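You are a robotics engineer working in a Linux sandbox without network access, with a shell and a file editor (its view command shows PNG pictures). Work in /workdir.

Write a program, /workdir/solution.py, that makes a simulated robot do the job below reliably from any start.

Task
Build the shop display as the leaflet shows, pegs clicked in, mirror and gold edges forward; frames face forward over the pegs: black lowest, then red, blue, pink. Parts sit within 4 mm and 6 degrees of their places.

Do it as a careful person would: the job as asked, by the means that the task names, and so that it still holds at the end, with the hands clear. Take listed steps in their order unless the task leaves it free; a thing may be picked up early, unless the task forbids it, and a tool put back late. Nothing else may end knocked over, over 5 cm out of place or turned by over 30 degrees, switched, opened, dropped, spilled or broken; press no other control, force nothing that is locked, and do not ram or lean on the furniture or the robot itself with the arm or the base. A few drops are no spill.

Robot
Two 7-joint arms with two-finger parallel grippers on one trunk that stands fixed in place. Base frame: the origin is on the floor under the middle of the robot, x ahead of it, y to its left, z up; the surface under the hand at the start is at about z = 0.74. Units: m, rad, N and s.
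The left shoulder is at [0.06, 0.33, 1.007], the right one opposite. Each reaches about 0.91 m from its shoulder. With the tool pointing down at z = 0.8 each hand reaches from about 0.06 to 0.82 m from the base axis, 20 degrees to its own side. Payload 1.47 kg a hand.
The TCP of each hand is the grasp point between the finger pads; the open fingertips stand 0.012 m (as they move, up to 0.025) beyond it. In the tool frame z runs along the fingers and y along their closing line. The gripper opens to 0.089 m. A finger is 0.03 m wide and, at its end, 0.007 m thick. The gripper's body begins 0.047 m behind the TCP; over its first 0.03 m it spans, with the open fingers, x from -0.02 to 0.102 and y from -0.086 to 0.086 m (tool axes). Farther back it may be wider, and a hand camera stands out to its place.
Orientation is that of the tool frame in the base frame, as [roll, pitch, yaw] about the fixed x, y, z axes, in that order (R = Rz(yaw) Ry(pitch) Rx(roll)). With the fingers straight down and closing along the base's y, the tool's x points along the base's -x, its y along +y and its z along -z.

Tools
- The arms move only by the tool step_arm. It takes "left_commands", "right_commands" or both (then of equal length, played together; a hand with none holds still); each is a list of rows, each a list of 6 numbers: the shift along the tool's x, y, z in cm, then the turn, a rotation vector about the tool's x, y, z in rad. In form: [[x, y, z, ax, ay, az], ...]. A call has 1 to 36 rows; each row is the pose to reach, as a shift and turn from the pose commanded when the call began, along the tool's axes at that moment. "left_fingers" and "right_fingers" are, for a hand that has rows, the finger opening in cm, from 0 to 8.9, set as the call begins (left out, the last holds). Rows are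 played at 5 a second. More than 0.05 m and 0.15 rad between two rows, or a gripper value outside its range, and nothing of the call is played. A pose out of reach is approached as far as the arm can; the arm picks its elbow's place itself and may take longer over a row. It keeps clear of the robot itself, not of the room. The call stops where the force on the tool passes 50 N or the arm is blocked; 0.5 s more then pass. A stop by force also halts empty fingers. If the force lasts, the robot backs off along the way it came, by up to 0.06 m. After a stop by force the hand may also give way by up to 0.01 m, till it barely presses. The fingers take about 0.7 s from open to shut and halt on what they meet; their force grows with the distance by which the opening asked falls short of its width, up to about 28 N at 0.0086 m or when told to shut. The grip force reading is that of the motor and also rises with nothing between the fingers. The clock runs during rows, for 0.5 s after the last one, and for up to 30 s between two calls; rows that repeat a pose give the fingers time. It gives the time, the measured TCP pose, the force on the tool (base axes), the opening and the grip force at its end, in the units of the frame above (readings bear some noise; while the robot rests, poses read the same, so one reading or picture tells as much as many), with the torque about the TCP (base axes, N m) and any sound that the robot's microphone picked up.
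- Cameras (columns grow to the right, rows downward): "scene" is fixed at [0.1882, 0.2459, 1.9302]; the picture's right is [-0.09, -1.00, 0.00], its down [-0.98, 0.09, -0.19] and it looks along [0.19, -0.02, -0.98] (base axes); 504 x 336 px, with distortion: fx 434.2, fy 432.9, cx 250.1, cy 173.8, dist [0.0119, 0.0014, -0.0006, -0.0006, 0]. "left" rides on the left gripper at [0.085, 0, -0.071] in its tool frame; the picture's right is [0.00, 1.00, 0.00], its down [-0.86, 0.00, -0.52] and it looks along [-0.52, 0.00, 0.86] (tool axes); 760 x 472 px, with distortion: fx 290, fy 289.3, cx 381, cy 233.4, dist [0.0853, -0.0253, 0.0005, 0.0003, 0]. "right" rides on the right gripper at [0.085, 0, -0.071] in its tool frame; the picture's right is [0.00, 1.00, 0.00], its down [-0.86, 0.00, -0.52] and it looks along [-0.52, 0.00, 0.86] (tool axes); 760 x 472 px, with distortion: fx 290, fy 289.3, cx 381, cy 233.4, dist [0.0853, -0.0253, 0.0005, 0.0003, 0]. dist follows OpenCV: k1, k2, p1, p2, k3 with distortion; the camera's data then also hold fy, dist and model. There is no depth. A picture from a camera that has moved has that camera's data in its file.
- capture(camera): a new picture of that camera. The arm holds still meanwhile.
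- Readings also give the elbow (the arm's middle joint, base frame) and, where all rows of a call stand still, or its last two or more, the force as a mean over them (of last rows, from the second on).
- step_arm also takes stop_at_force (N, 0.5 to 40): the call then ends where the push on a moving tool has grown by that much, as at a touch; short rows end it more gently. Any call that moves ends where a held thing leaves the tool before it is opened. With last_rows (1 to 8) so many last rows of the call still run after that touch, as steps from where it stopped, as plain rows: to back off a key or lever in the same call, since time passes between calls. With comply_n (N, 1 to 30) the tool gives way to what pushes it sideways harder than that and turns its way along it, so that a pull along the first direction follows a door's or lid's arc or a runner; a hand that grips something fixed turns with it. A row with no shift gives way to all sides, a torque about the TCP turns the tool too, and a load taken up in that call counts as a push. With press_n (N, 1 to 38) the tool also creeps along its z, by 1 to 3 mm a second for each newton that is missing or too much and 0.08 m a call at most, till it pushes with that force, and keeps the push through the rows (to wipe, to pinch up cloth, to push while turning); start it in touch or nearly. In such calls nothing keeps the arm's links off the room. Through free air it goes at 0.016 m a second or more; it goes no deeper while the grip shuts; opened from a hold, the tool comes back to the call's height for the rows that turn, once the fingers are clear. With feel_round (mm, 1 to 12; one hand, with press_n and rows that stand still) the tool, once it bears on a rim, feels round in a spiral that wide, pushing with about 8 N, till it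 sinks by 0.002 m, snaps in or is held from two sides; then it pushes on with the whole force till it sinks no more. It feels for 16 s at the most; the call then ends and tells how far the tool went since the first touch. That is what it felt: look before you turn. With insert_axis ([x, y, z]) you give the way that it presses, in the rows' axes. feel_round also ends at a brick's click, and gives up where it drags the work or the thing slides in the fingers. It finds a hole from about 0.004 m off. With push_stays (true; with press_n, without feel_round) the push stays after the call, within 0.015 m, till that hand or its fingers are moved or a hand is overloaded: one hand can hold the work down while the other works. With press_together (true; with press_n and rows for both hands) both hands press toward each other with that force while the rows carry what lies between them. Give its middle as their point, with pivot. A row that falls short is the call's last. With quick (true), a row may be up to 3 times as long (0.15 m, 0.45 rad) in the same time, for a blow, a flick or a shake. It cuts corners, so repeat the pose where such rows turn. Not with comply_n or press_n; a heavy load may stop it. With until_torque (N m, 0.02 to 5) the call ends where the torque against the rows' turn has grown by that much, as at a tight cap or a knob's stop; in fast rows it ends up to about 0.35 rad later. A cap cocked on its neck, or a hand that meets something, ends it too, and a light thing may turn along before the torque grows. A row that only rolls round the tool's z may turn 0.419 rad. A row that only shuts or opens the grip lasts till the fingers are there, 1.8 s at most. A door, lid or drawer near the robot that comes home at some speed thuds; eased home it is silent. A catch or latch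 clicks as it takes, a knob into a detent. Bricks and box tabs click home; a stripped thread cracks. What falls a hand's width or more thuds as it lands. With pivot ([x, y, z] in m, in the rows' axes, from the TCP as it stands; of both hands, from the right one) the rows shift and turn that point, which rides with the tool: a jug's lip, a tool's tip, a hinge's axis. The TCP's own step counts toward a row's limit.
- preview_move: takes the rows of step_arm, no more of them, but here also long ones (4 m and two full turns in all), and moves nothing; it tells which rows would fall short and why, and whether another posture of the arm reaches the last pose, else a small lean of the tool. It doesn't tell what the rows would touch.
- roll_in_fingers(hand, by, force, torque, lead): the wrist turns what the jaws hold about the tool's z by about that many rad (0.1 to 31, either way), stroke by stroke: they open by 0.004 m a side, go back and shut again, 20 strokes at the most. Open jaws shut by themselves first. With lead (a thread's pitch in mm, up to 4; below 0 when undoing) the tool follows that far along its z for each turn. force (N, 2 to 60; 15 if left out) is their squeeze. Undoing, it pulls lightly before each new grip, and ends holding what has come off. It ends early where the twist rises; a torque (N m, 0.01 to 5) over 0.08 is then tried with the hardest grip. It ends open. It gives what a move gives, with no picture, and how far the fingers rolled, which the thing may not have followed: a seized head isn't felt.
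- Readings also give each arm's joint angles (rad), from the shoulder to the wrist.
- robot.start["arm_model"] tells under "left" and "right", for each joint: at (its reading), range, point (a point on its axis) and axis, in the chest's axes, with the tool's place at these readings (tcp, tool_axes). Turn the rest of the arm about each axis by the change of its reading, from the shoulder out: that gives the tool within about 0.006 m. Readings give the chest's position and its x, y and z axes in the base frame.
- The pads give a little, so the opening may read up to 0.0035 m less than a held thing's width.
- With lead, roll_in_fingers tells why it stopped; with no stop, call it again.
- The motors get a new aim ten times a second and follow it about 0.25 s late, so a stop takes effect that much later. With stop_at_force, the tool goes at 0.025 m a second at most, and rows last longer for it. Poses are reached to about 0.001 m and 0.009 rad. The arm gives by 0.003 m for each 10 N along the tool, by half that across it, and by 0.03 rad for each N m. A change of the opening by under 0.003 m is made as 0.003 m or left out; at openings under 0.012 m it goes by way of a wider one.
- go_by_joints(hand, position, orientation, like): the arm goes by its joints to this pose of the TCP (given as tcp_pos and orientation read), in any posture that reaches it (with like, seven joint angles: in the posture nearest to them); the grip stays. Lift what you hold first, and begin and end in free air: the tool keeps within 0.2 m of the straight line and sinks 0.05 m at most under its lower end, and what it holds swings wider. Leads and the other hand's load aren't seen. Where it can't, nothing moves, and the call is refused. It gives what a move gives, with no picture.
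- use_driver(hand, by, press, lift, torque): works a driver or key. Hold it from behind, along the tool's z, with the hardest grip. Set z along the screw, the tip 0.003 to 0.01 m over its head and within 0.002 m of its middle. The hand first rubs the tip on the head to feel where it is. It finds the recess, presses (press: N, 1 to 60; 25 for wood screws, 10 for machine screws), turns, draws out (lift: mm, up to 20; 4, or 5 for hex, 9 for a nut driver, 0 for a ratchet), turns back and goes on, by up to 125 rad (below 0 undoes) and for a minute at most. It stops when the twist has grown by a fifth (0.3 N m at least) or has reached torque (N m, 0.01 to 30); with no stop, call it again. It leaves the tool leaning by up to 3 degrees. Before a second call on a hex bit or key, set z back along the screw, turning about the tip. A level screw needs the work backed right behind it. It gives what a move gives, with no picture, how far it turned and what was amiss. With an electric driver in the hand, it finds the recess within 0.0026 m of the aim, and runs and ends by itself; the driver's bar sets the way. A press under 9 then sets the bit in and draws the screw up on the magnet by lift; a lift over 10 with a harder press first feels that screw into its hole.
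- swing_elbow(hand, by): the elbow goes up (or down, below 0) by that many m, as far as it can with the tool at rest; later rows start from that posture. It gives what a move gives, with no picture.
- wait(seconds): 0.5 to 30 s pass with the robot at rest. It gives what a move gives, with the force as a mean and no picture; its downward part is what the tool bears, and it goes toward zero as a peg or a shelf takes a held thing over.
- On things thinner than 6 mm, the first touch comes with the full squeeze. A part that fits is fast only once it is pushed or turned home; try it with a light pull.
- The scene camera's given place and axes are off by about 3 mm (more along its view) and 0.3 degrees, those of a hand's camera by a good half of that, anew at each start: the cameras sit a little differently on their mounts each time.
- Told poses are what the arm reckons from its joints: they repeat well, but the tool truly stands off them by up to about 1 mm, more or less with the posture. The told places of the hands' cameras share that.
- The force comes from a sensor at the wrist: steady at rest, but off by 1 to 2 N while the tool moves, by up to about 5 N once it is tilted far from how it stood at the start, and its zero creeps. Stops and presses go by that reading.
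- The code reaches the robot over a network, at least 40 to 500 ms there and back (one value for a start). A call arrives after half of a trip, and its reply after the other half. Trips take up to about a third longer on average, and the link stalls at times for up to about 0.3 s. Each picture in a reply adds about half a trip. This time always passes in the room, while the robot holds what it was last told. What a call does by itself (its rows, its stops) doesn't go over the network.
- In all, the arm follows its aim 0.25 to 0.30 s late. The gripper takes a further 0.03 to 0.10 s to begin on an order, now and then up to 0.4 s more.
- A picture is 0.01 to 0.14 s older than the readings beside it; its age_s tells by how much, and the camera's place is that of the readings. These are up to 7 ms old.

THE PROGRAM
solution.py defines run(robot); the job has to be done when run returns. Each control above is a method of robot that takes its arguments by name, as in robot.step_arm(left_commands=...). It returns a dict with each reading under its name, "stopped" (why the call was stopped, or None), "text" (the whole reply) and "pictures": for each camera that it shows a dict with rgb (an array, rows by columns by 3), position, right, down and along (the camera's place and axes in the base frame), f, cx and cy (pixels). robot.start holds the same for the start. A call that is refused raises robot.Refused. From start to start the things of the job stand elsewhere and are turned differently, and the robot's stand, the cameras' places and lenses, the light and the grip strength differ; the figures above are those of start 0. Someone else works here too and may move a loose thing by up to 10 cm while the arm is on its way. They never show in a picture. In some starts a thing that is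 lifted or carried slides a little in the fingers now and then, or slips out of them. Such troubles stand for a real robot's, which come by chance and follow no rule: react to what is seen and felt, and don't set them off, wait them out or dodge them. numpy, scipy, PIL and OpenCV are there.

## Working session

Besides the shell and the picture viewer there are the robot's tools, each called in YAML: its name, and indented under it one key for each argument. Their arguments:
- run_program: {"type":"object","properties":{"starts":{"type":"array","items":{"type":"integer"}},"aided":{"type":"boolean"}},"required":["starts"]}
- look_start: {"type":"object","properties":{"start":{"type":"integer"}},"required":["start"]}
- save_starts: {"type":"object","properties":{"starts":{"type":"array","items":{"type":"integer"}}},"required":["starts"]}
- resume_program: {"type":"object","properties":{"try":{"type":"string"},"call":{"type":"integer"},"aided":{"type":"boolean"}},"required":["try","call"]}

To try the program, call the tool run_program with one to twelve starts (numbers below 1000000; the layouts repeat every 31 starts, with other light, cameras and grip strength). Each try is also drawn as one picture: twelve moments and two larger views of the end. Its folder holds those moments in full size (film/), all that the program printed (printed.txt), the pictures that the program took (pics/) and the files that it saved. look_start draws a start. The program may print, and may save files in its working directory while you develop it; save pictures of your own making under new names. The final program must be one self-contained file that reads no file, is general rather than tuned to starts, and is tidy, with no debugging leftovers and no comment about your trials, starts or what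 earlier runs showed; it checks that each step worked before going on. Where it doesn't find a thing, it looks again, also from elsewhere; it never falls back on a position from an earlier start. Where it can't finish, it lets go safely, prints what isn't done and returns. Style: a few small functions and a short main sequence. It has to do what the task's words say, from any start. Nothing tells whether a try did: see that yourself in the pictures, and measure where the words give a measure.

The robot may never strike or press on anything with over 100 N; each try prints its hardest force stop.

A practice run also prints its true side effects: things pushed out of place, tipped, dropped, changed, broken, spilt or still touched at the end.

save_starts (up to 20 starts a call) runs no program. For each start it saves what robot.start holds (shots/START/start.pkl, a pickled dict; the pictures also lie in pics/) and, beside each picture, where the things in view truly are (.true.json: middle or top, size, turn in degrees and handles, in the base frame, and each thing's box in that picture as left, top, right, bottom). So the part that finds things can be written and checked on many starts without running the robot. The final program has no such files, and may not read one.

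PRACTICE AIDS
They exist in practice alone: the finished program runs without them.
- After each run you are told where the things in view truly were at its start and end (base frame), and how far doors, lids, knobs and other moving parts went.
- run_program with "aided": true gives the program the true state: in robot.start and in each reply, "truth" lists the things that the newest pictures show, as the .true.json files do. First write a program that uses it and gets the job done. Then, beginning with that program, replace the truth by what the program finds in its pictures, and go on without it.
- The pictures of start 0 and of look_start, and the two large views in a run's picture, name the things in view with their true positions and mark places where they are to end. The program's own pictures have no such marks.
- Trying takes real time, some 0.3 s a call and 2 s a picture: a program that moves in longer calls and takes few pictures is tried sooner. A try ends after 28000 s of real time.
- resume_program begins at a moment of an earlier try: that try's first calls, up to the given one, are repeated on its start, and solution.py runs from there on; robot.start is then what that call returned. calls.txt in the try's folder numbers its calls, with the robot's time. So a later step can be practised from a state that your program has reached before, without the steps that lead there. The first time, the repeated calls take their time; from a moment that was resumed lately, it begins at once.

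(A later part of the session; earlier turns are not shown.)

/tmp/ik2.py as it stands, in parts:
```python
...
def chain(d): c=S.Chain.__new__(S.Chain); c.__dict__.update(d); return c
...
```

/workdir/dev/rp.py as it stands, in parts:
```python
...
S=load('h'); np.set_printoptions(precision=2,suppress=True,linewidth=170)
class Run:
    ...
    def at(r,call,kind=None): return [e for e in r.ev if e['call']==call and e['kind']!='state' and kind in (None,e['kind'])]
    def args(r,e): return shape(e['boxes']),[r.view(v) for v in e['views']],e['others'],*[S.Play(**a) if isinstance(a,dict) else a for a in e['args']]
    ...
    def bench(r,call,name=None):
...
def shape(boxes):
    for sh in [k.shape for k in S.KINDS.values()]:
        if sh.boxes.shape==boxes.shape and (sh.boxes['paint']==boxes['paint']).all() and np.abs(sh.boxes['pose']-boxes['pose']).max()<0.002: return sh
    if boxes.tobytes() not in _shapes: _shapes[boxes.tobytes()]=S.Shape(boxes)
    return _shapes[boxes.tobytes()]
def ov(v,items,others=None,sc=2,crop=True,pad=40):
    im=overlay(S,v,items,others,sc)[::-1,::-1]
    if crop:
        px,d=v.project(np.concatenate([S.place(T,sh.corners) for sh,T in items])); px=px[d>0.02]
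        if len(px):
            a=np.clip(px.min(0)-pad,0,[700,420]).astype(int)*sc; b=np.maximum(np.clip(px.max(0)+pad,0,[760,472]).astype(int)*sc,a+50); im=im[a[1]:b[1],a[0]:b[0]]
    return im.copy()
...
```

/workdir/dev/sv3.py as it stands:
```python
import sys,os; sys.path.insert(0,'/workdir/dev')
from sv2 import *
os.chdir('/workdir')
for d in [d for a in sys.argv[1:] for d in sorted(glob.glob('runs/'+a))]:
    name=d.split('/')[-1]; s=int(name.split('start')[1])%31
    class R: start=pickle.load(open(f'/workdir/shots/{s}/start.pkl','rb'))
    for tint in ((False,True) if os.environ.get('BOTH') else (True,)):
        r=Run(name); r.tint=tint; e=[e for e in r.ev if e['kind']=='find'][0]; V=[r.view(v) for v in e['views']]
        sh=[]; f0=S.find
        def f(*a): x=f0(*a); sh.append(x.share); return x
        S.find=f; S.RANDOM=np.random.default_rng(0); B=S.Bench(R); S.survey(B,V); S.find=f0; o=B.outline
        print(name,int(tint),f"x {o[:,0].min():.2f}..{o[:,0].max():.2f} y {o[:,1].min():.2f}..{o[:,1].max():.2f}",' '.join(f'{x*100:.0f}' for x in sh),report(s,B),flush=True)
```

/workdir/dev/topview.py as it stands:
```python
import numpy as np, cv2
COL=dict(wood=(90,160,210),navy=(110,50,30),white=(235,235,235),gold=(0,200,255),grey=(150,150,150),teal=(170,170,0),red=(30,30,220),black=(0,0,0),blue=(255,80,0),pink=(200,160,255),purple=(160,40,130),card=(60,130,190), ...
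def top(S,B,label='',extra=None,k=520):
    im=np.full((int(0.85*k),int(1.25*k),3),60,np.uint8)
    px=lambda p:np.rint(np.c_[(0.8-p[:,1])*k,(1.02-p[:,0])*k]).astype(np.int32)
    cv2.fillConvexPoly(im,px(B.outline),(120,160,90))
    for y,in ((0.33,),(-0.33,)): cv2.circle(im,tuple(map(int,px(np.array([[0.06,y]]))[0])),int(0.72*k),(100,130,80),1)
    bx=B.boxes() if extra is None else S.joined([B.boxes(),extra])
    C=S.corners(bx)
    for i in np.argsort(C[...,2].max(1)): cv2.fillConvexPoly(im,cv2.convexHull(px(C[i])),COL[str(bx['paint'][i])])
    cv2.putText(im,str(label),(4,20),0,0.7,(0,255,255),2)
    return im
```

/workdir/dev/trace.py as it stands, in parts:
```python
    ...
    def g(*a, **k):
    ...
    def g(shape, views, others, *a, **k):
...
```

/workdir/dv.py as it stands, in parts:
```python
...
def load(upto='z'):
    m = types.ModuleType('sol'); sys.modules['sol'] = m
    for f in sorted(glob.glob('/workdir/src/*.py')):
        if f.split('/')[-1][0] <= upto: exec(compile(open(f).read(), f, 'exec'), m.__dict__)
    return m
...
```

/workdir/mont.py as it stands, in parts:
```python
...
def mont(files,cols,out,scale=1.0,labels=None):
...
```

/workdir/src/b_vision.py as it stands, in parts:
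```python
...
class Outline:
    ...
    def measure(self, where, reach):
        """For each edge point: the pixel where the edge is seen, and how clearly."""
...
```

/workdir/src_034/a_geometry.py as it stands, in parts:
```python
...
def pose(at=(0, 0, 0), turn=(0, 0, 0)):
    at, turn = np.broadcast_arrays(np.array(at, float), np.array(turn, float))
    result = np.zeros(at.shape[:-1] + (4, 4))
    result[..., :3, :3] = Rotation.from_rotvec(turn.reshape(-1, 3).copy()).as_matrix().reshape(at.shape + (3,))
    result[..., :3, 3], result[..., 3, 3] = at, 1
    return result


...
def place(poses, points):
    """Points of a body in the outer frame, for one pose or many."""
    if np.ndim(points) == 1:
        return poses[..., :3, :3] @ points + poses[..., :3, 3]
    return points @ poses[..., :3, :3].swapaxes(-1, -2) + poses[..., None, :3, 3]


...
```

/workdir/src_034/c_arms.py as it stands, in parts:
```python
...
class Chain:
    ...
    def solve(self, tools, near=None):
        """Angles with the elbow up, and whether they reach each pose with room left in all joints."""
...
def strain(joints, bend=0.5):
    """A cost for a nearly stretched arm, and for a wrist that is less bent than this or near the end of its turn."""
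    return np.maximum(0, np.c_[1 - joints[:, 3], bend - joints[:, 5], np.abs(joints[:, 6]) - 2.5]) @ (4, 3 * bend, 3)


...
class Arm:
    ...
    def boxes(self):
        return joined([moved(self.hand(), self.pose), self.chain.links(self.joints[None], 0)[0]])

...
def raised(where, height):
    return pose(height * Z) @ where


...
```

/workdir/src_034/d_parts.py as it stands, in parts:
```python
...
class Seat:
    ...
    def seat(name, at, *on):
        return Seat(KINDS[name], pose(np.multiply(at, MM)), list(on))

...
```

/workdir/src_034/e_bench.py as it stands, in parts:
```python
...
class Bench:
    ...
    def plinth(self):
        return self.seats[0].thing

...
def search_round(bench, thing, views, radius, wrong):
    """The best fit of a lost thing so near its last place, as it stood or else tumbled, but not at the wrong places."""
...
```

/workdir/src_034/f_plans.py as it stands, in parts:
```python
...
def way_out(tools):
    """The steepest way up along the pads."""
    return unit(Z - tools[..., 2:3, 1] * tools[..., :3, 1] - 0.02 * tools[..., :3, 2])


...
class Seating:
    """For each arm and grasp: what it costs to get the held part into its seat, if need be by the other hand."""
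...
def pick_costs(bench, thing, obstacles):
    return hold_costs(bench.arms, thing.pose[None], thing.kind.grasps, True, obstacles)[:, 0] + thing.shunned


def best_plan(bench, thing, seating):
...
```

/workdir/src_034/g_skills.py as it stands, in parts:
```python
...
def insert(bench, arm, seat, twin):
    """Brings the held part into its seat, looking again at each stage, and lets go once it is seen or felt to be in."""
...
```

```bash
cd /workdir && cat > /tmp/s1.py <<'EOF'
import sys; sys.path.insert(0,'/workdir/dev')
from rp import *
r=Run('034_140'); B=r.bench(448); t=[t for t in B.things if t.kind.name=='black frame'][0]
t.pose=S.pose((0.622,0.030,0.777))@S.pose(turn=(0,0,-0.7))@S.pose(-t.kind.shape.centre)
seen=set(); ims=[]
for e in [e for e in r.ev if e['kind']=='find' and 448<e['call']<600]:
    if e['call'] in seen: continue
    seen.add(e['call']); sh,vs,others,*args=r.args(e); line=f"{e['call']} n={len(vs)}"
    for k in range(2):
        t0=time.time(); g=S.search_round(B,t,vs,0.16 if len(vs)<5 else 2,[]); c=S.place(g.pose,sh.centre)
        line+=f" | {g.share:.2f}/{g.expected} {(c*1000).round()} up{g.pose[2,:3].round(1)} {time.time()-t0:.0f}s"
    print(line,flush=True)
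    if len(seen)==1:
        m=S.measure(B,t,g.pose,vs); print('measure',m.share,S.place(m.pose,sh.centre),m.pose[2,:3]); ims+=[ov(v,[(sh,m.pose)],others,3) for v in vs]
        t2=t.pose; t.pose=m.pose; print('picks',S.pick_costs(B,t,B.boxes(t)).min(1)); t.pose=t2
mont(ims,2,'view/a.png')
EOF
(OMP_NUM_THREADS=1 python /tmp/s1.py > /tmp/c0.txt 2>&1 &  OMP_NUM_THREADS=1 python dev/sv3.py '034_*' '032_start1*' > /tmp/c1.txt 2>&1; wait); cat /tmp/c0.txt; cut -c1-200 /tmp/c1.txt; cat dev/sv2.py | grep -n "def report" -A14
```

```text
452 n=2 | 0.36/513 [611.  -8. 767.] up[ 0.3 -0.9  0.4] 3s | 0.60/551 [612.  -7. 767.] up[-0.  1.  0.] 3s
measure 0.4742046754379765 [ 0.61 -0.01  0.77] [-0.  1. -0.]
picks [3.25 3.25]
456 n=4 | 0.56/1150 [612.  -7. 767.] up[-0.  1.  0.] 4s | 0.56/1147 [612.  -7. 767.] up[0. 1. 0.] 4s
477 n=8 | 0.42/1361 [613.  -8. 766.] up[-0.  1. -0.] 6s | 0.46/1950 [613.  -8. 767.] up[ 0.  1. -0.] 6s
481 n=10 | 0.46/2471 [613.  -8. 768.] up[-0.  1. -0.] 7s | 0.46/2505 [613.  -8. 768.] up[-0.  1. -0.] 7s
485 n=2 | 0.57/720 [612.  -7. 769.] up[-0.  1.  0.] 3s | 0.57/663 [613.  -7. 769.] up[-0.   1.   0.1] 3s
489 n=4 | 0.54/1236 [612.  -7. 768.] up[-0.  1.  0.] 4s | 0.54/1245 [612.  -7. 768.] up[-0.  1.  0.] 4s
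511 n=8 | 0.45/1382 [613.  -8. 766.] up[0. 1. 0.] 6s | 0.33/1310 [610. -17. 764.] up[-0.   0.5 -0.9] 5s
515 n=10 | 0.47/2408 [613.  -7. 768.] up[-0.  1.  0.] 7s | 0.47/2348 [613.  -7. 767.] up[0.  1.  0.1] 7s
523 n=2 | 0.52/650 [613.  -6. 770.] up[0. 1. 0.] 2s | 0.50/649 [613.  -6. 770.] up[0. 1. 0.] 3s
527 n=4 | 0.56/1310 [613.  -6. 770.] up[0. 1. 0.] 4s | 0.56/1312 [613.  -6. 770.] up[0. 1. 0.] 3s
551 n=8 | 0.46/1428 [612.  -8. 766.] up[0. 1. 0.] 5s | 0.46/1380 [613.  -8. 766.] up[-0.  1.  0.] 5s
555 n=10 | 0.29/1521 [615.   1. 769.] up[0.1 0.8 0.6] 6s | 0.46/1371 [612.  -8. 766.] up[0. 1. 0.] 6s
563 n=2 | 0.46/557 [611.  -2. 765.] up[ 0.1 -0.7 -0.7] 3s | 0.47/566 [611.  -2. 765.] up[ 0.1 -0.7 -0.7] 3s
567 n=4 | 0.52/1084 [612.  -6. 768.] up[0.  1.  0.1] 4s | 0.54/1218 [612.  -6. 768.] up[-0.  1.  0.] 4s
589 n=8 | 0.22/1228 [443. 214. 778.] up[0. 0. 1.] 5s | 0.46/1343 [612.  -8. 767.] up[0.1 1.  0. ] 5s
595 n=10 | 0.41/913 [614.  -5. 762.] up[0.  1.  0.3] 6s | 0.32/1154 [616.  -8. 758.] up[0.2 0.1 1. ] 6s
034_start125 1 x 0.34..1.07 y -0.55..0.84 70 73 62 66 62 46 57 46 56 46 56 46 71 15 64 57 58 61 62 0 64 0 52 0 67 0 
034_start127 1 x 0.44..1.13 y -0.55..0.85 76 78 72 71 77 43 56 44 56 45 56 43 86 26 53 57 64 58 64 0 63 0 70 0 64 0 
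034_start129 1 x 0.34..1.07 y -0.50..0.89 73 75 70 78 64 46 60 46 60 46 60 47 84 78 57 65 69 74 68 0 71 0 64 0 64 0 
034_start132 1 x 0.38..1.12 y -0.60..0.80 61 64 56 44 14 46 55 56 59 16 45 55 56 61 49 45 55 50 46 72 16 51 63 58 54 56 0 55 0 50 0 63 0 
034_start134 1 x 0.38..1.12 y -0.44..0.94 78 77 74 74 66 39 66 39 39 39 80 21 58 62 62 60 69 0 59 0 66 0 64 0 
034_start136 1 x 0.38..1.12 y -0.40..0.99 69 72 69 74 58 29 61 58 37 58 37 21 29 74 31 61 71 66 65 68 29 68 0 61 0 73 0 
034_start140 1 x 0.43..1.12 y -0.55..0.84 68 71 73 68 71 49 63 48 49 49 77 78 60 57 69 59 66 0 65 0 59 0 53 0 
034_start142 1 x 0.34..1.07 y -0.40..1.00 70 77 77 78 67 43 63 42 42 44 83 18 61 65 63 68 67 0 70 0 70 0 68 0 
034_start144 1 x 0.39..1.12 y -0.40..0.99 74 68 76 75 20 37 60 78 38 59 34 59 29 81 83 61 72 68 73 69 0 70 0 68 0 61 0 
034_start150 1 x 0.34..1.07 y -0.44..0.94 76 77 72 75 62 44 64 62 44 63 43 44 80 41 59 73 70 77 68 0 70 0 72 0 64 0 
034_start151 1 x 0.28..1.01 y -0.50..0.89 74 80 76 73 63 46 61 46 47 47 76 14 49 61 62 75 67 0 67 0 69 0 75 0 
034_start153 1 x 0.28..1.01 y -0.50..0.89 74 74 72 73 72 47 58 46 58 46 58 46 86 87 54 59 64 68 69 0 57 0 55 0 63 0 
032_start100 1 x 0.44..1.12 y -0.60..0.79 77 80 76 72 65 44 65 44 44 44 79 45 60 62 64 62 68 0 68 0 78 0 71 0 
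032_start104 1 x 0.34..1.07 y -0.54..0.84 67 78 72 71 63 50 60 50 50 49 86 14 60 65 61 61 68 0 65 0 71 0 68 0 
032_start107 1 x 0.44..1.13 y -0.44..0.94 69 70 74 73 75 37 63 38 36 38 72 64 58 65 61 61 70 0 69 0 70 0 68 0 
032_start108 1 x 0.44..1.13 y -0.40..0.99 80 75 74 73 79 39 70 40 39 41 86 34 60 67 69 69 69 63 70 0 65 0 67 0 
032_start109 1 x 0.44..1.12 y -0.55..0.84 73 75 63 68 73 45 62 47 45 45 76 77 59 60 70 61 71 0 70 0 61 0 48 0 
032_start112 1 x 0.34..1.07 y -0.60..0.79 75 81 75 71 72 44 66 43 44 43 84 47 53 57 66 73 67 0 68 0 69 0 69 0 
032_start115 1 x 0.28..1.01 y -0.55..0.84 74 72 73 69 73 52 61 51 52 85 79 49 56 61 64 58 50 56 51 68 52 67 0 
032_start121 1 x 0.28..1.01 y -0.50..0.89 74 76 74 76 55 44 66 54 44 53 44 45 76 12 52 64 66 71 65 0 72 0 70 0 65 0 
7:def report(s,B):
8-    TT=[true_pose(S,t) for t in things(s)]; line=''
9-    for t in B.things:
10-        key=[k for k in('plinth','side','shelf','mirror','header','plate','frame','peg') if k in t.kind.name and 'rack' not in t.kind.name]; c=t.kind.shape.centre*(key!=['frame'])
11-        if t.lost: line+=f' | {t.kind.name} LOST'; continue
12-        C=[T for kk,_,T in TT if [kk]==key]
13-        if C:
14-            T=min(C,key=lambda T:np.linalg.norm(S.place(T,c)-S.place(t.pose,c))); d=np.linalg.norm(S.place(T,c)-S.place(t.pose,c))*1000
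15-            a=0 if key==['peg'] else min(np.degrees(S.offset(T@w,t.pose)[1]) for w in t.kind.twins)
16-            if (d>4 or a>3) and not(key==['peg'] and d>25 and len(C)<4): line+=f' | {t.kind.name} {d:.0f}/{a:.0f}'
17-    return line
18-if __name__=='__main__':
19-  for s in map(int,sys.argv[1:]):
20-    class R: start=pickle.load(open(f'/workdir/shots/{s}/start.pkl','rb'))
21-    r,V=real(s); out=[]; first=None
```

View /workdir/view/a.png

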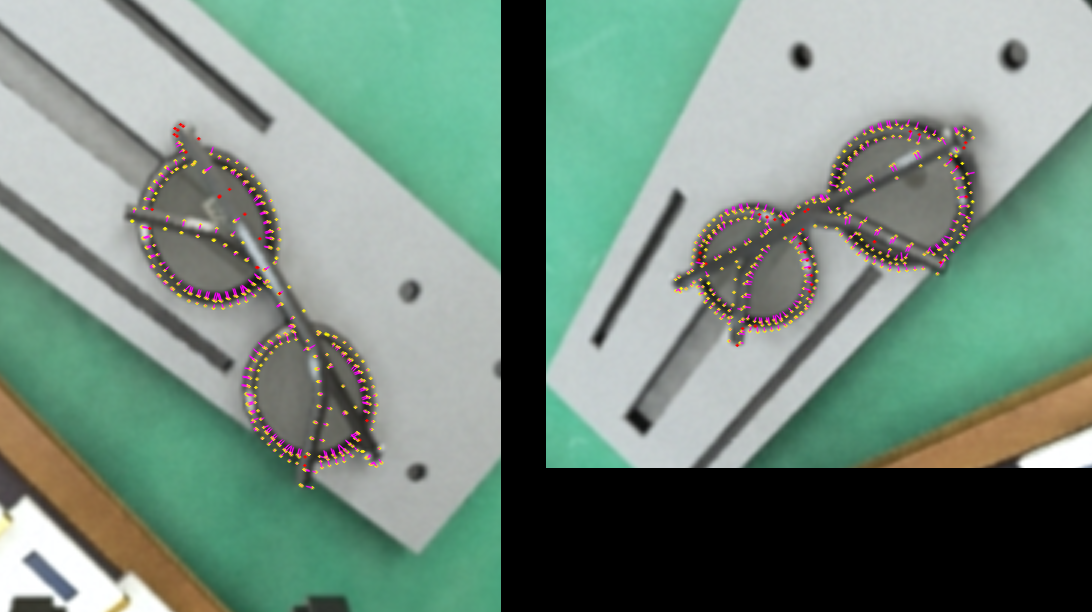

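```bash
cd /workdir; cat dev/fe.py; cat dev/off.py; cat dev/why.py; python - <<'EOF'
import pickle,collections
F=pickle.load(open('/workdir/dev/falls1.pkl','rb')); print(len(F))
EOF
grep -h -B1 "slipped out" runs/0{24,25,26,27,28,29,30,31,32,34}_*/log.txt | grep -c "TROUBLE"; for f in runs/0{27,28,29,30,31,32,34}_*/log.txt; do grep -H "left the tool" $f | sed -E 's/runs.([0-9]+)_start([0-9]+).log.txt: +[0-9]+ (#[0-9]+) +step (.) n=([0-9]+).*-> (\([^)]*\)).*in row ([0-9]+).*/\1_\2 \3 \4 \7\/\5 \6/' ; done | cut -c1-100
```

```text
from rp import *
import collections
F=sum((pickle.load(open(f,'rb')) for f in sorted(glob.glob('/workdir/dev/falls*.pkl'))),[]); runs={}
def case(i):
    name,call,k,p=F[i]; r=runs.setdefault(name,None) or runs.__setitem__(name,Run(name)) or runs[name]
    B=r.bench(call,'bring'); t=B.things[k]; t.pose=S.untwisted(t.kind.shape,p); t.fallen=True; return B,t
if __name__=='__main__':
    st=collections.defaultdict(lambda:np.zeros(4,int)); bad=[]
    for i in range(len(F)):
        B,t=case(i); seat=next(s for s in B.seats if not s.thing)
        picks=S.pick_costs(B,t,B.boxes(t)); ok=np.isfinite(picks).any()
        tilt=np.degrees(np.arccos(min(1,(t.kind.resting[:,2,:3]@t.pose[2,:3]).max())))
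        st[t.kind.name.split()[-1]]+=[1,ok,tilt<5,t.centre()[2]>0.79]
        if not ok: bad.append(i)
    for k,v in st.items(): print(k,'n, pickable, flat, high',v)
    pickle.dump(bad,open('/workdir/dev/bad.pk','wb'))
# offline planner test with perfect perception
import sys; sys.path.insert(0,'/workdir')
from dv import *; from truth import things; import time,pickle
S=load('h'); np.set_printoptions(precision=2,suppress=True,linewidth=170)
def scene(s):
    class R: start=pickle.load(open(f'/workdir/shots/{s}/start.pkl','rb'))
    B=S.Bench(R); B.outline,L=pickle.load(open(f'/workdir/view/sv{s}.pkl','rb'))
    kinds={**S.KINDS,**{k.name:k for g in S.STOCK for k,_ in g}}
    B.things=[S.Thing(kinds[n],p,l) for n,p,l in L]; B.seats[0].thing=next(t for t in B.things if t.kind.name=='plinth')
    TT=[true_pose(S,t) for t in things(s)]
    for t in B.things:
        if t.lost:
            key=[k for k in('header','frame','peg') if k in t.kind.name]
            for kk,_,T in TT:
                if [kk]==key and min(np.linalg.norm(o.centre()-S.place(T,t.kind.shape.centre)) for o in B.things if not o.lost and key[0] in o.kind.name or o is B.things[0])>0.016:
                    t.pose=S.settled(B,t,T); t.lost=False; break
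    for a in B.arms: a.aim=a.pose=a.rest(); a.joints=a.chain.solve(a.aim[None])[0][0]
    return B
def desc(t,p):
    g=p.first.grasp; z=(t.pose@g['entry'])[2,2]
    return f"{p.first.arm.side[0]}{'~' if abs(g['entry']-g['tool']).max()>1e-6 else ''}{np.degrees(np.arccos(np.clip(-z,-1,1))):.0f}"+('A' if p.spot is not None else 'H' if p.second else '')+f":{p.cost:.0f}"
if __name__=='__main__':
  for s in map(int,sys.argv[1:]):
    B=scene(s); line=f'{s:2d}'; t0=time.time()
    for seat in B.seats[1:]:
        C=sorted([t for t in B.loose() if t.kind is seat.kind],key=lambda t:(t.lost,t.pose[0,3])); out=''
        st=S.Seating(B,seat,B.boxes(*C)); t=C[0]
        for k in range(3):
            for t in C:
                p=S.Plan() if t.lost else S.best_plan(B,t,st)
                if p.first: break
            else:
                t=C[0]; free=np.isfinite(S.pick_costs(B,t,S.box('grey',1,1,1))).any()
                out+='?' if t.lost else 'SEAT!' if np.isinf(st.costs).all() else 'PLAN!' if np.isfinite(S.pick_costs(B,t,B.boxes(t))).any() else 'BLOCK!' if free else 'FAR!'; break
            out+=desc(t,p)+'>'*(p.spot is not None)
            if p.spot is None: break
            t.pose=p.spot; C=[t]
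        seat.thing=t; t.lost=False; B.note(B.plinth,B.plinth.pose); line+=f' {seat.kind.name[:2].upper()} {out}'
    print(line,f'{time.time()-t0:.0f}s',flush=True)
from rp import *
from topview import top
def why(B,t,grasps=None):
    g=t.kind.grasps if grasps is None else grasps; obst=B.boxes(t)
    tools=t.pose@g['entry']; hands=S.moved(g['taking'],t.pose)
    lowest=(hands['pose'][...,2,3]-(np.abs(hands['pose'][...,2,:3])*hands['half']).sum(-1)).min(1)
    ok1=lowest>S.TABLE+0.0005; gap=S.clearance(hands,obst,0.006); ok2=ok1&(gap>0.0005)
    r=[a.chain.solve(tools)[1] for a in B.arms]
    c=S.hold_costs(B.arms,t.pose[None],g,True,obst)[:,0]
    print(t.kind.name,'c',t.centre()*1000,'axes x',t.pose[:3,0],'y',t.pose[:3,1],'z',t.pose[:3,2])
    print('  n',len(g),'above table',ok1.sum(),'clear',ok2.sum(),'reach',[(x&ok2).sum() for x in r],'final',np.isfinite(c).sum(1),'min',c.min(1))
    return c
CASES=[('025_1',176,'mirror'),('025_6',144,'mirror'),('025_9',120,'mirror'),('025_17',92,'mirror'),('025_22',118,'mirror'),('025_25',178,'header'),('025_6',164,'name plate')]
def case(n,c,k):
    B=Run(n).bench(c,'bring'); return B,[t for t in B.things if t.kind.name==k][0]
if __name__=='__main__':
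    ims=[]
    for n,c,k in CASES:
        B,t=case(n,c,k); print(n,end=' '); why(B,t); ims.append(top(S,B,n+k))
    mont(ims,3,'view/a.png')
867
101
028_32 #281 r 1/2 (562.8 -269.3 897.9)
028_47 #488 r 6/6 (737.6 -314.7 822.4)
028_49 #119 l 6/6 (711.8 636.9 811.8)
028_52 #69 l 6/6 (385.2 469.4 807.9)
029_47 #121 l 6/6 (673.1 522.7 807.5)
029_49 #447 r 11/22 (608.5 -26.3 1122.9)
029_56 #281 r 10/19 (545.3 -192.6 830.1)
029_57 #431 l 11/22 (561.0 523.7 1078.1)
030_64 #116 l 5/15 (639.8 515.0 934.4)
030_64 #344 l 6/6 (738.4 130.9 818.7)
030_64 #397 r 9/20 (448.2 132.0 981.8)
030_64 #416 l 6/6 (435.8 103.8 825.3)
030_64 #469 l 6/10 (448.2 -136.4 883.3)
030_66 #471 l 10/23 (513.5 3.5 1076.3)
030_78 #112 l 1/13 (603.9 488.8 813.6)
031_64 #255 r 14/22 (659.6 -159.5 836.4)
031_64 #273 r 9/17 (650.8 33.5 958.5)
032_97 #312 r 7/15 (453.7 -29.8 862.2)
032_97 #359 l 4/17 (531.9 -20.9 918.1)
032_97 #458 l 6/6 (566.2 30.9 838.4)
034_127 #42 l 6/19 (834.3 -14.4 857.8)
034_140 #174 r 12/35 (491.6 -147.8 847.8)
034_140 #446 l 9/21 (641.8 7.2 904.1)
```

```bash
cd /workdir && cat > /tmp/c.py <<'EOF'
import sys; sys.path.insert(0,'/workdir/dev')
from rp import *
r=Run('034_132'); B=r.bench(582,'bring'); t=[t for t in B.things if t.kind.name=='mirror'][0]; seat=B.seats[11]; a=B.arms[0]
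st=S.Seating(B,seat,B.plinth.pose,B.boxes(t)); p=S.best_plan(B,t,st); print(p.cost,p.first.grasp['at'],p.first.grasp['tool'][:3,2])
tool=B.plinth.pose@seat.at@p.twin@p.first.grasp['tool']
for h in (0,0.03,0.05,0.06,0.07):
    q,ok=a.chain.solve(S.raised(tool,h)[None]); print(h,(tool[:3,3]+[0,0,h])*1000,q,ok,S.strain(q))
print(S.way_out(tool))
for d in (0.003,0.006,0.01):
    q,ok=a.chain.solve((S.pose((d,0,0.06+d))@tool)[None]); print(d,q,ok)
EOF
OMP_NUM_THREADS=1 python /tmp/c.py; grep -n "#59[01] " runs/034_start132/log.txt | cut -c1-260 | head -20; grep -c "found no way" runs/03[024]_*/log.txt | grep -v ":0"
```

```text
1.4713004408940984 [0.   0.   0.09] [ 0.71 -0.   -0.71]
0 [720.13 110.73 966.03] [[ 0.25  0.81 -0.3   1.06  1.02  1.43 -1.81]] [ True] [0.]
0.03 [720.13 110.73 996.03] [[ 0.24  0.8  -0.31  1.    1.01  1.48 -1.76]] [ True] [0.01]
0.05 [ 720.13  110.73 1016.03] [[ 0.23  0.8  -0.32  0.94  1.01  1.52 -1.73]] [ True] [0.22]
0.06 [ 720.13  110.73 1026.03] [[ 0.23  0.81 -0.32  0.91  1.01  1.54 -1.71]] [ True] [0.35]
0.07 [ 720.13  110.73 1036.03] [[ 0.22  0.81 -0.32  0.88  1.01  1.56 -1.68]] [ True] [0.48]
[0.   0.01 1.  ]
0.003 [[ 0.22  0.83 -0.31  0.87  1.01  1.55 -1.69]] [ True]
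0.006 [[ 0.2   0.85 -0.3   0.82  1.01  1.56 -1.67]] [ True]
0.01 [[ 0.19  0.88 -0.3   0.75  1.01  1.58 -1.65]] [ True]
2199:  1446 #590  step l n=6  -> (432.7 53.8 887.4) F(-0.7 -1.6 -1.3) w4.1 
2200:  1446 #590  insert left seat mirror (0 109 124) (0 0 0) yaw 0.0 tilt 0.0
2201:  1446 #590   park right
2202:  1446 #590   move left (720 110 1026) yaw 87.3 tilt 158.0
2203:  1446 #590    TROUBLE the left hand found no way
2204:  1446 #590   move left (720 110 1106) yaw 87.3 tilt 158.0
2205:  1446 #590    TROUBLE the left hand found no way
2206:  1446 #590   park left
2207:  1446 #590    move left (450 360 1200) yaw -48.9 tilt 180.0
2208:  1450 #591     step l n=15  -> (450.0 359.8 1200.4) F(-0.1 -0.4 -0.6) w4.1  q(0.98 -0.32 -0.81 1.56 -0.24 1.80 -0.71)
2209:  1450 #591   move left (720 110 1026) yaw 87.3 tilt 158.0
2210:  1450 #591    TROUBLE the left hand found no way
2211:  1450 #591 empty_hands 
2212:  1450 #591  put_down left (432 59 745) yaw 95.5 tilt 0.6
2213:  1450 #591   park right
2214:  1450 #591   move left (433 54 882) yaw -84.5 tilt 158.6
runs/030_start64/log.txt:2
runs/030_start76/log.txt:5
runs/030_start77/log.txt:2
runs/030_start78/log.txt:3
runs/030_start88/log.txt:1
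runs/032_start107/log.txt:3
runs/032_start108/log.txt:1
runs/032_start109/log.txt:4
runs/032_start95/log.txt:5
runs/032_start96/log.txt:1
runs/034_start132/log.txt:6
```

```bash
cd /workdir; wc -l src/*; cat src/h_run.py
```

```text
   224 src/a_geometry.py
   352 src/b_vision.py
   295 src/c_arms.py
   210 src/d_parts.py
   388 src/e_bench.py
   248 src/f_plans.py
   308 src/g_skills.py
   192 src/h_run.py
  2217 total


# ---------------------------------------------------------------- the job

def spots_for(bench, arm):
    """Where a hand could put what it holds: back where it came from, on clear spots as it can rest, or else just as it is held."""
    thing, grasp, around = arm.held, np.zeros(1, GRASP), bench.boxes(arm.held)
    grasp['tool'], grasp['leaving'] = inverse(arm.grip), moved(swept_hand(arm.width, arm.width + RELEASE), inverse(arm.grip))
    if thing.origin is not None and np.isfinite(hold_costs([arm], thing.origin[None], grasp, False, around)):
        yield thing.origin
    for resting in (*thing.kind.resting, lowered(thing)):
        fall = np.clip(TABLE + MM - corners(moved(grasp['leaving'][0], resting))[..., 2].min(), 0, 0.012)
        spots = free_spots(bench, thing, raised(resting, fall), around, 200)
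        if len(spots):
            awkward = 10 * length(spots[:, :2, 3] - (0.45, 0)) - 50 * clearance(moved(thing.kind.hull, spots), around, 0.07)
            yield from (spots[spot] for spot, in cheapest(hold_costs([arm], spots, grasp, False, around).ravel() + awkward, 3))


def empty_hands(bench):
    """Puts down whatever a hand still holds; where there is no spot for it, straight below."""
    for arm in (arm for arm in bench.arms if arm.held):
        for spot in itertools.islice(spots_for(bench, arm), 5):
            with contextlib.suppress(Trouble):
                put_down(bench, arm, spot)
            if not arm.held:
                break
        else:
            with contextlib.suppress(Trouble):
                arm.held.lost = arm.held.fallen = True
                arm.creep([lowered(arm.held) @ inverse(arm.grip)], 0.005, 4)
                let_go(arm)


def attempt(step, bench, *arguments):
    """Runs a step. If it goes wrong, tells so and frees the hands."""
    try:
        step(bench, *arguments)
    except Trouble as trouble:
        print(trouble)
        empty_hands(bench)


def find_lost(bench, kind=None):
    """Seeks the plinth and the parts that have gone out of sight; a second time only those of the kind that is needed."""
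    for thing in [bench.plinth, *bench.loose()]:
        if thing.lost and (thing is bench.plinth or not thing.missing or bench.loose(kind)[0] is thing):
            attempt(seek, bench, thing)


def outlook(bench, thing):
    """The seat that a part will go to, the site of the display by then, and what will stand round the part."""
    seat = next(seat for seat in bench.seats if seat.kind is thing.kind and not seat.thing)
    site = bench.plinth.pose if bench.site is None else bench.site
    used = {each.kind for each in bench.seats[:bench.seats.index(seat)]} - {seat.kind}
    gone = [each.thing for each in bench.built()] + [each for each in bench.loose() if each.kind in used]
    return seat, site, joined([bench.boxes(thing, *gone), display_before(bench, seat, site)])


def set_aside(bench, thing, keep_out):
    """Moves a part to a spot from where it can go to its seat later. Tells whether there is a way to."""
    seat, site, later = outlook(bench, thing)
    plan = plan_aside(bench, thing, pick_costs(bench, thing, bench.boxes(thing)), Seating(bench, seat, site, later), joined([later, keep_out]))
    if plan.first:
        pick(bench, thing, plan.first)
        put_down(bench, plan.first.arm, plan.spot)
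    return bool(plan.first)


def unblock(bench, thing):
    """Puts aside a neighbour that keeps the hands from a part. Tells whether there is a way to."""
    def shut_in(*without):
        return np.isinf(pick_costs(bench, thing, bench.boxes(thing, *without))).all()

    neighbours = sorted(bench.loose(), key=lambda other: length(other.centre() - thing.centre()))[1:5]
    keep_out = moved(box('grey', 70, 70, 70), pose(thing.centre()))
    return shut_in() and any(not shut_in(other) and set_aside(bench, other, keep_out) for other in neighbours)


def lift_out(bench, thing):
    """Takes a part by any grasp that fits where it lies, and puts it down in the clear. Tells whether there is a way to."""
    from_above = thing.kind.grasps[(thing.pose @ thing.kind.grasps['entry'])[:, 2, 2] < 0.1]
    grasps = varied(RANDOM.choice(from_above, 12000), thing.kind.shape)
    for hand, _, grasp in cheapest(hold_costs(bench.arms, thing.pose[None], grasps, True, bench.boxes(thing)), 1):
        pick(bench, thing, Hold(bench.arms[hand], grasps[grasp]))
        thing.origin = None
        empty_hands(bench)
        thing.lost = True
        return True
    return False


def dislodge(bench, thing):
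    """Frees a part that no plan leads from, by the remedy that has been tried least."""
    for remedy in sorted((unblock, drag, lift_out) if thing.on_rails() else (unblock, lift_out, drag), key=thing.remedies.count):
        thing.remedies.append(remedy)
        if remedy(bench, thing):
            return
    thing.lost = True
    raise Trouble(f'the hands can not get at the {thing.kind.name}')


def make_room(bench):
    """Puts aside the parts that the display would run into on the way to its site, or would shut in as it grows."""
    way = joined([] if bench.site is None else [swept_plinth(bench, bench.site)])
    for thing in bench.loose():
        if not thing.lost and thing.kind.shape not in (PANEL, MIRROR):
            later = pick_costs(bench, thing, outlook(bench, thing)[2]).min()
            now = pick_costs(bench, thing, bench.boxes(thing)).min() if later > 4 else later
            if math.isinf(now) and math.isinf(later):
                attempt(unblock, bench, thing)
            elif later > now + 4 or clearance(thing.boxes()[None], way)[0] < 0.012:
                attempt(set_aside, bench, thing, way)


def prepare(bench):
    """Makes room for the display and, once its side panels stand, draws it nearer if it is too far away."""
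    for _ in range(7):
        find_lost(bench)
        bench.site, before = choose_site(bench), {thing: thing.pose for thing in [bench.plinth, *bench.loose()]}
        make_room(bench)
        if all(thing.pose is was and (thing.missing or not thing.lost) for thing, was in before.items()):
            if bench.site is None or not bench.seats[2].thing:
                return
            attempt(draw_display, bench)
    bench.site = None


def bring(bench, seat):
    """Takes a part to its seat, or a step nearer to it."""
    things = [thing for thing in bench.loose(seat.kind) if not thing.lost]
    if not things:
        return
    seating = Seating(bench, seat, bench.plinth.pose, bench.boxes(*things))
    plans = ((thing, best_plan(bench, thing, seating)) for thing in sorted(things, key=lambda thing: not thing.fallen))
    thing, plan = next(((thing, plan) for thing, plan in plans if plan.first or thing.fallen and len(thing.remedies) < 5), (things[0], Plan()))
    if not plan.first:
        return dislodge(bench, thing)
    pick(bench, thing, plan.first)
    if plan.spot is not None:
        return put_down(bench, plan.first.arm, plan.spot)
    if plan.second:
        hand_over(bench, plan)
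    hold = plan.second or plan.first
    clicks = hold.arm.clicks
    shun(bench, seat, hold)
    where = insert(bench, hold.arm, seat, plan.twin)
    if thing.kind.shape is PEG and (hold.arm.clicks > clicks or click_in(hold.arm, place(where, 21 * MM * Z))):
        return bench.enter(seat, thing)
    confirm(bench, seat, thing, [bench.look(hold.arm)])
    seat.clicked = thing.kind.shape is not PEG


def fill(bench, seat):
    """Gets a part of the right kind into a seat, in as many goes as that takes."""
    for _ in range(16):
        if not seat.thing and not any(arm.held for arm in bench.arms):
            find_lost(bench, seat.kind)
            attempt(bring, bench, seat)
    if not seat.thing:
        raise Trouble(f'no {seat.kind.name} could be put in its place')


def inspect(bench):
    """Looks the display over, and puts right those of its free parts that have been upset."""
    free = [seat for seat in bench.seats if not any(seat in other.on for other in bench.seats)]
    views = look_round(bench, place(bench.plinth.pose, np.array([seat.at[:3, 3] for seat in free])), 0.3, 3)
    for seat in free:
        attempt(confirm, bench, seat, seat.thing, views)
    for seat in free:
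        fill(bench, seat)


def build(bench):
    views = overview(bench)
    survey(bench, views)
    if any(thing.lost for thing in bench.things):
        survey(bench, views + overview(bench))
    for seat in bench.seats[1:]:
        if seat in bench.seats[1:4:2]:
            prepare(bench)
        fill(bench, seat)
    inspect(bench)


def run(robot):
    cv2.setNumThreads(1)
    bench = Bench(robot)
    attempt(build, bench)
    for arm in bench.arms:
        attempt(Bench.park, bench, arm)
    missing = [seat.kind.name for seat in bench.seats if not (seat.thing and seat.clicked)]
    print('not done: ' + ', '.join(missing) if missing else 'the display is built')
```

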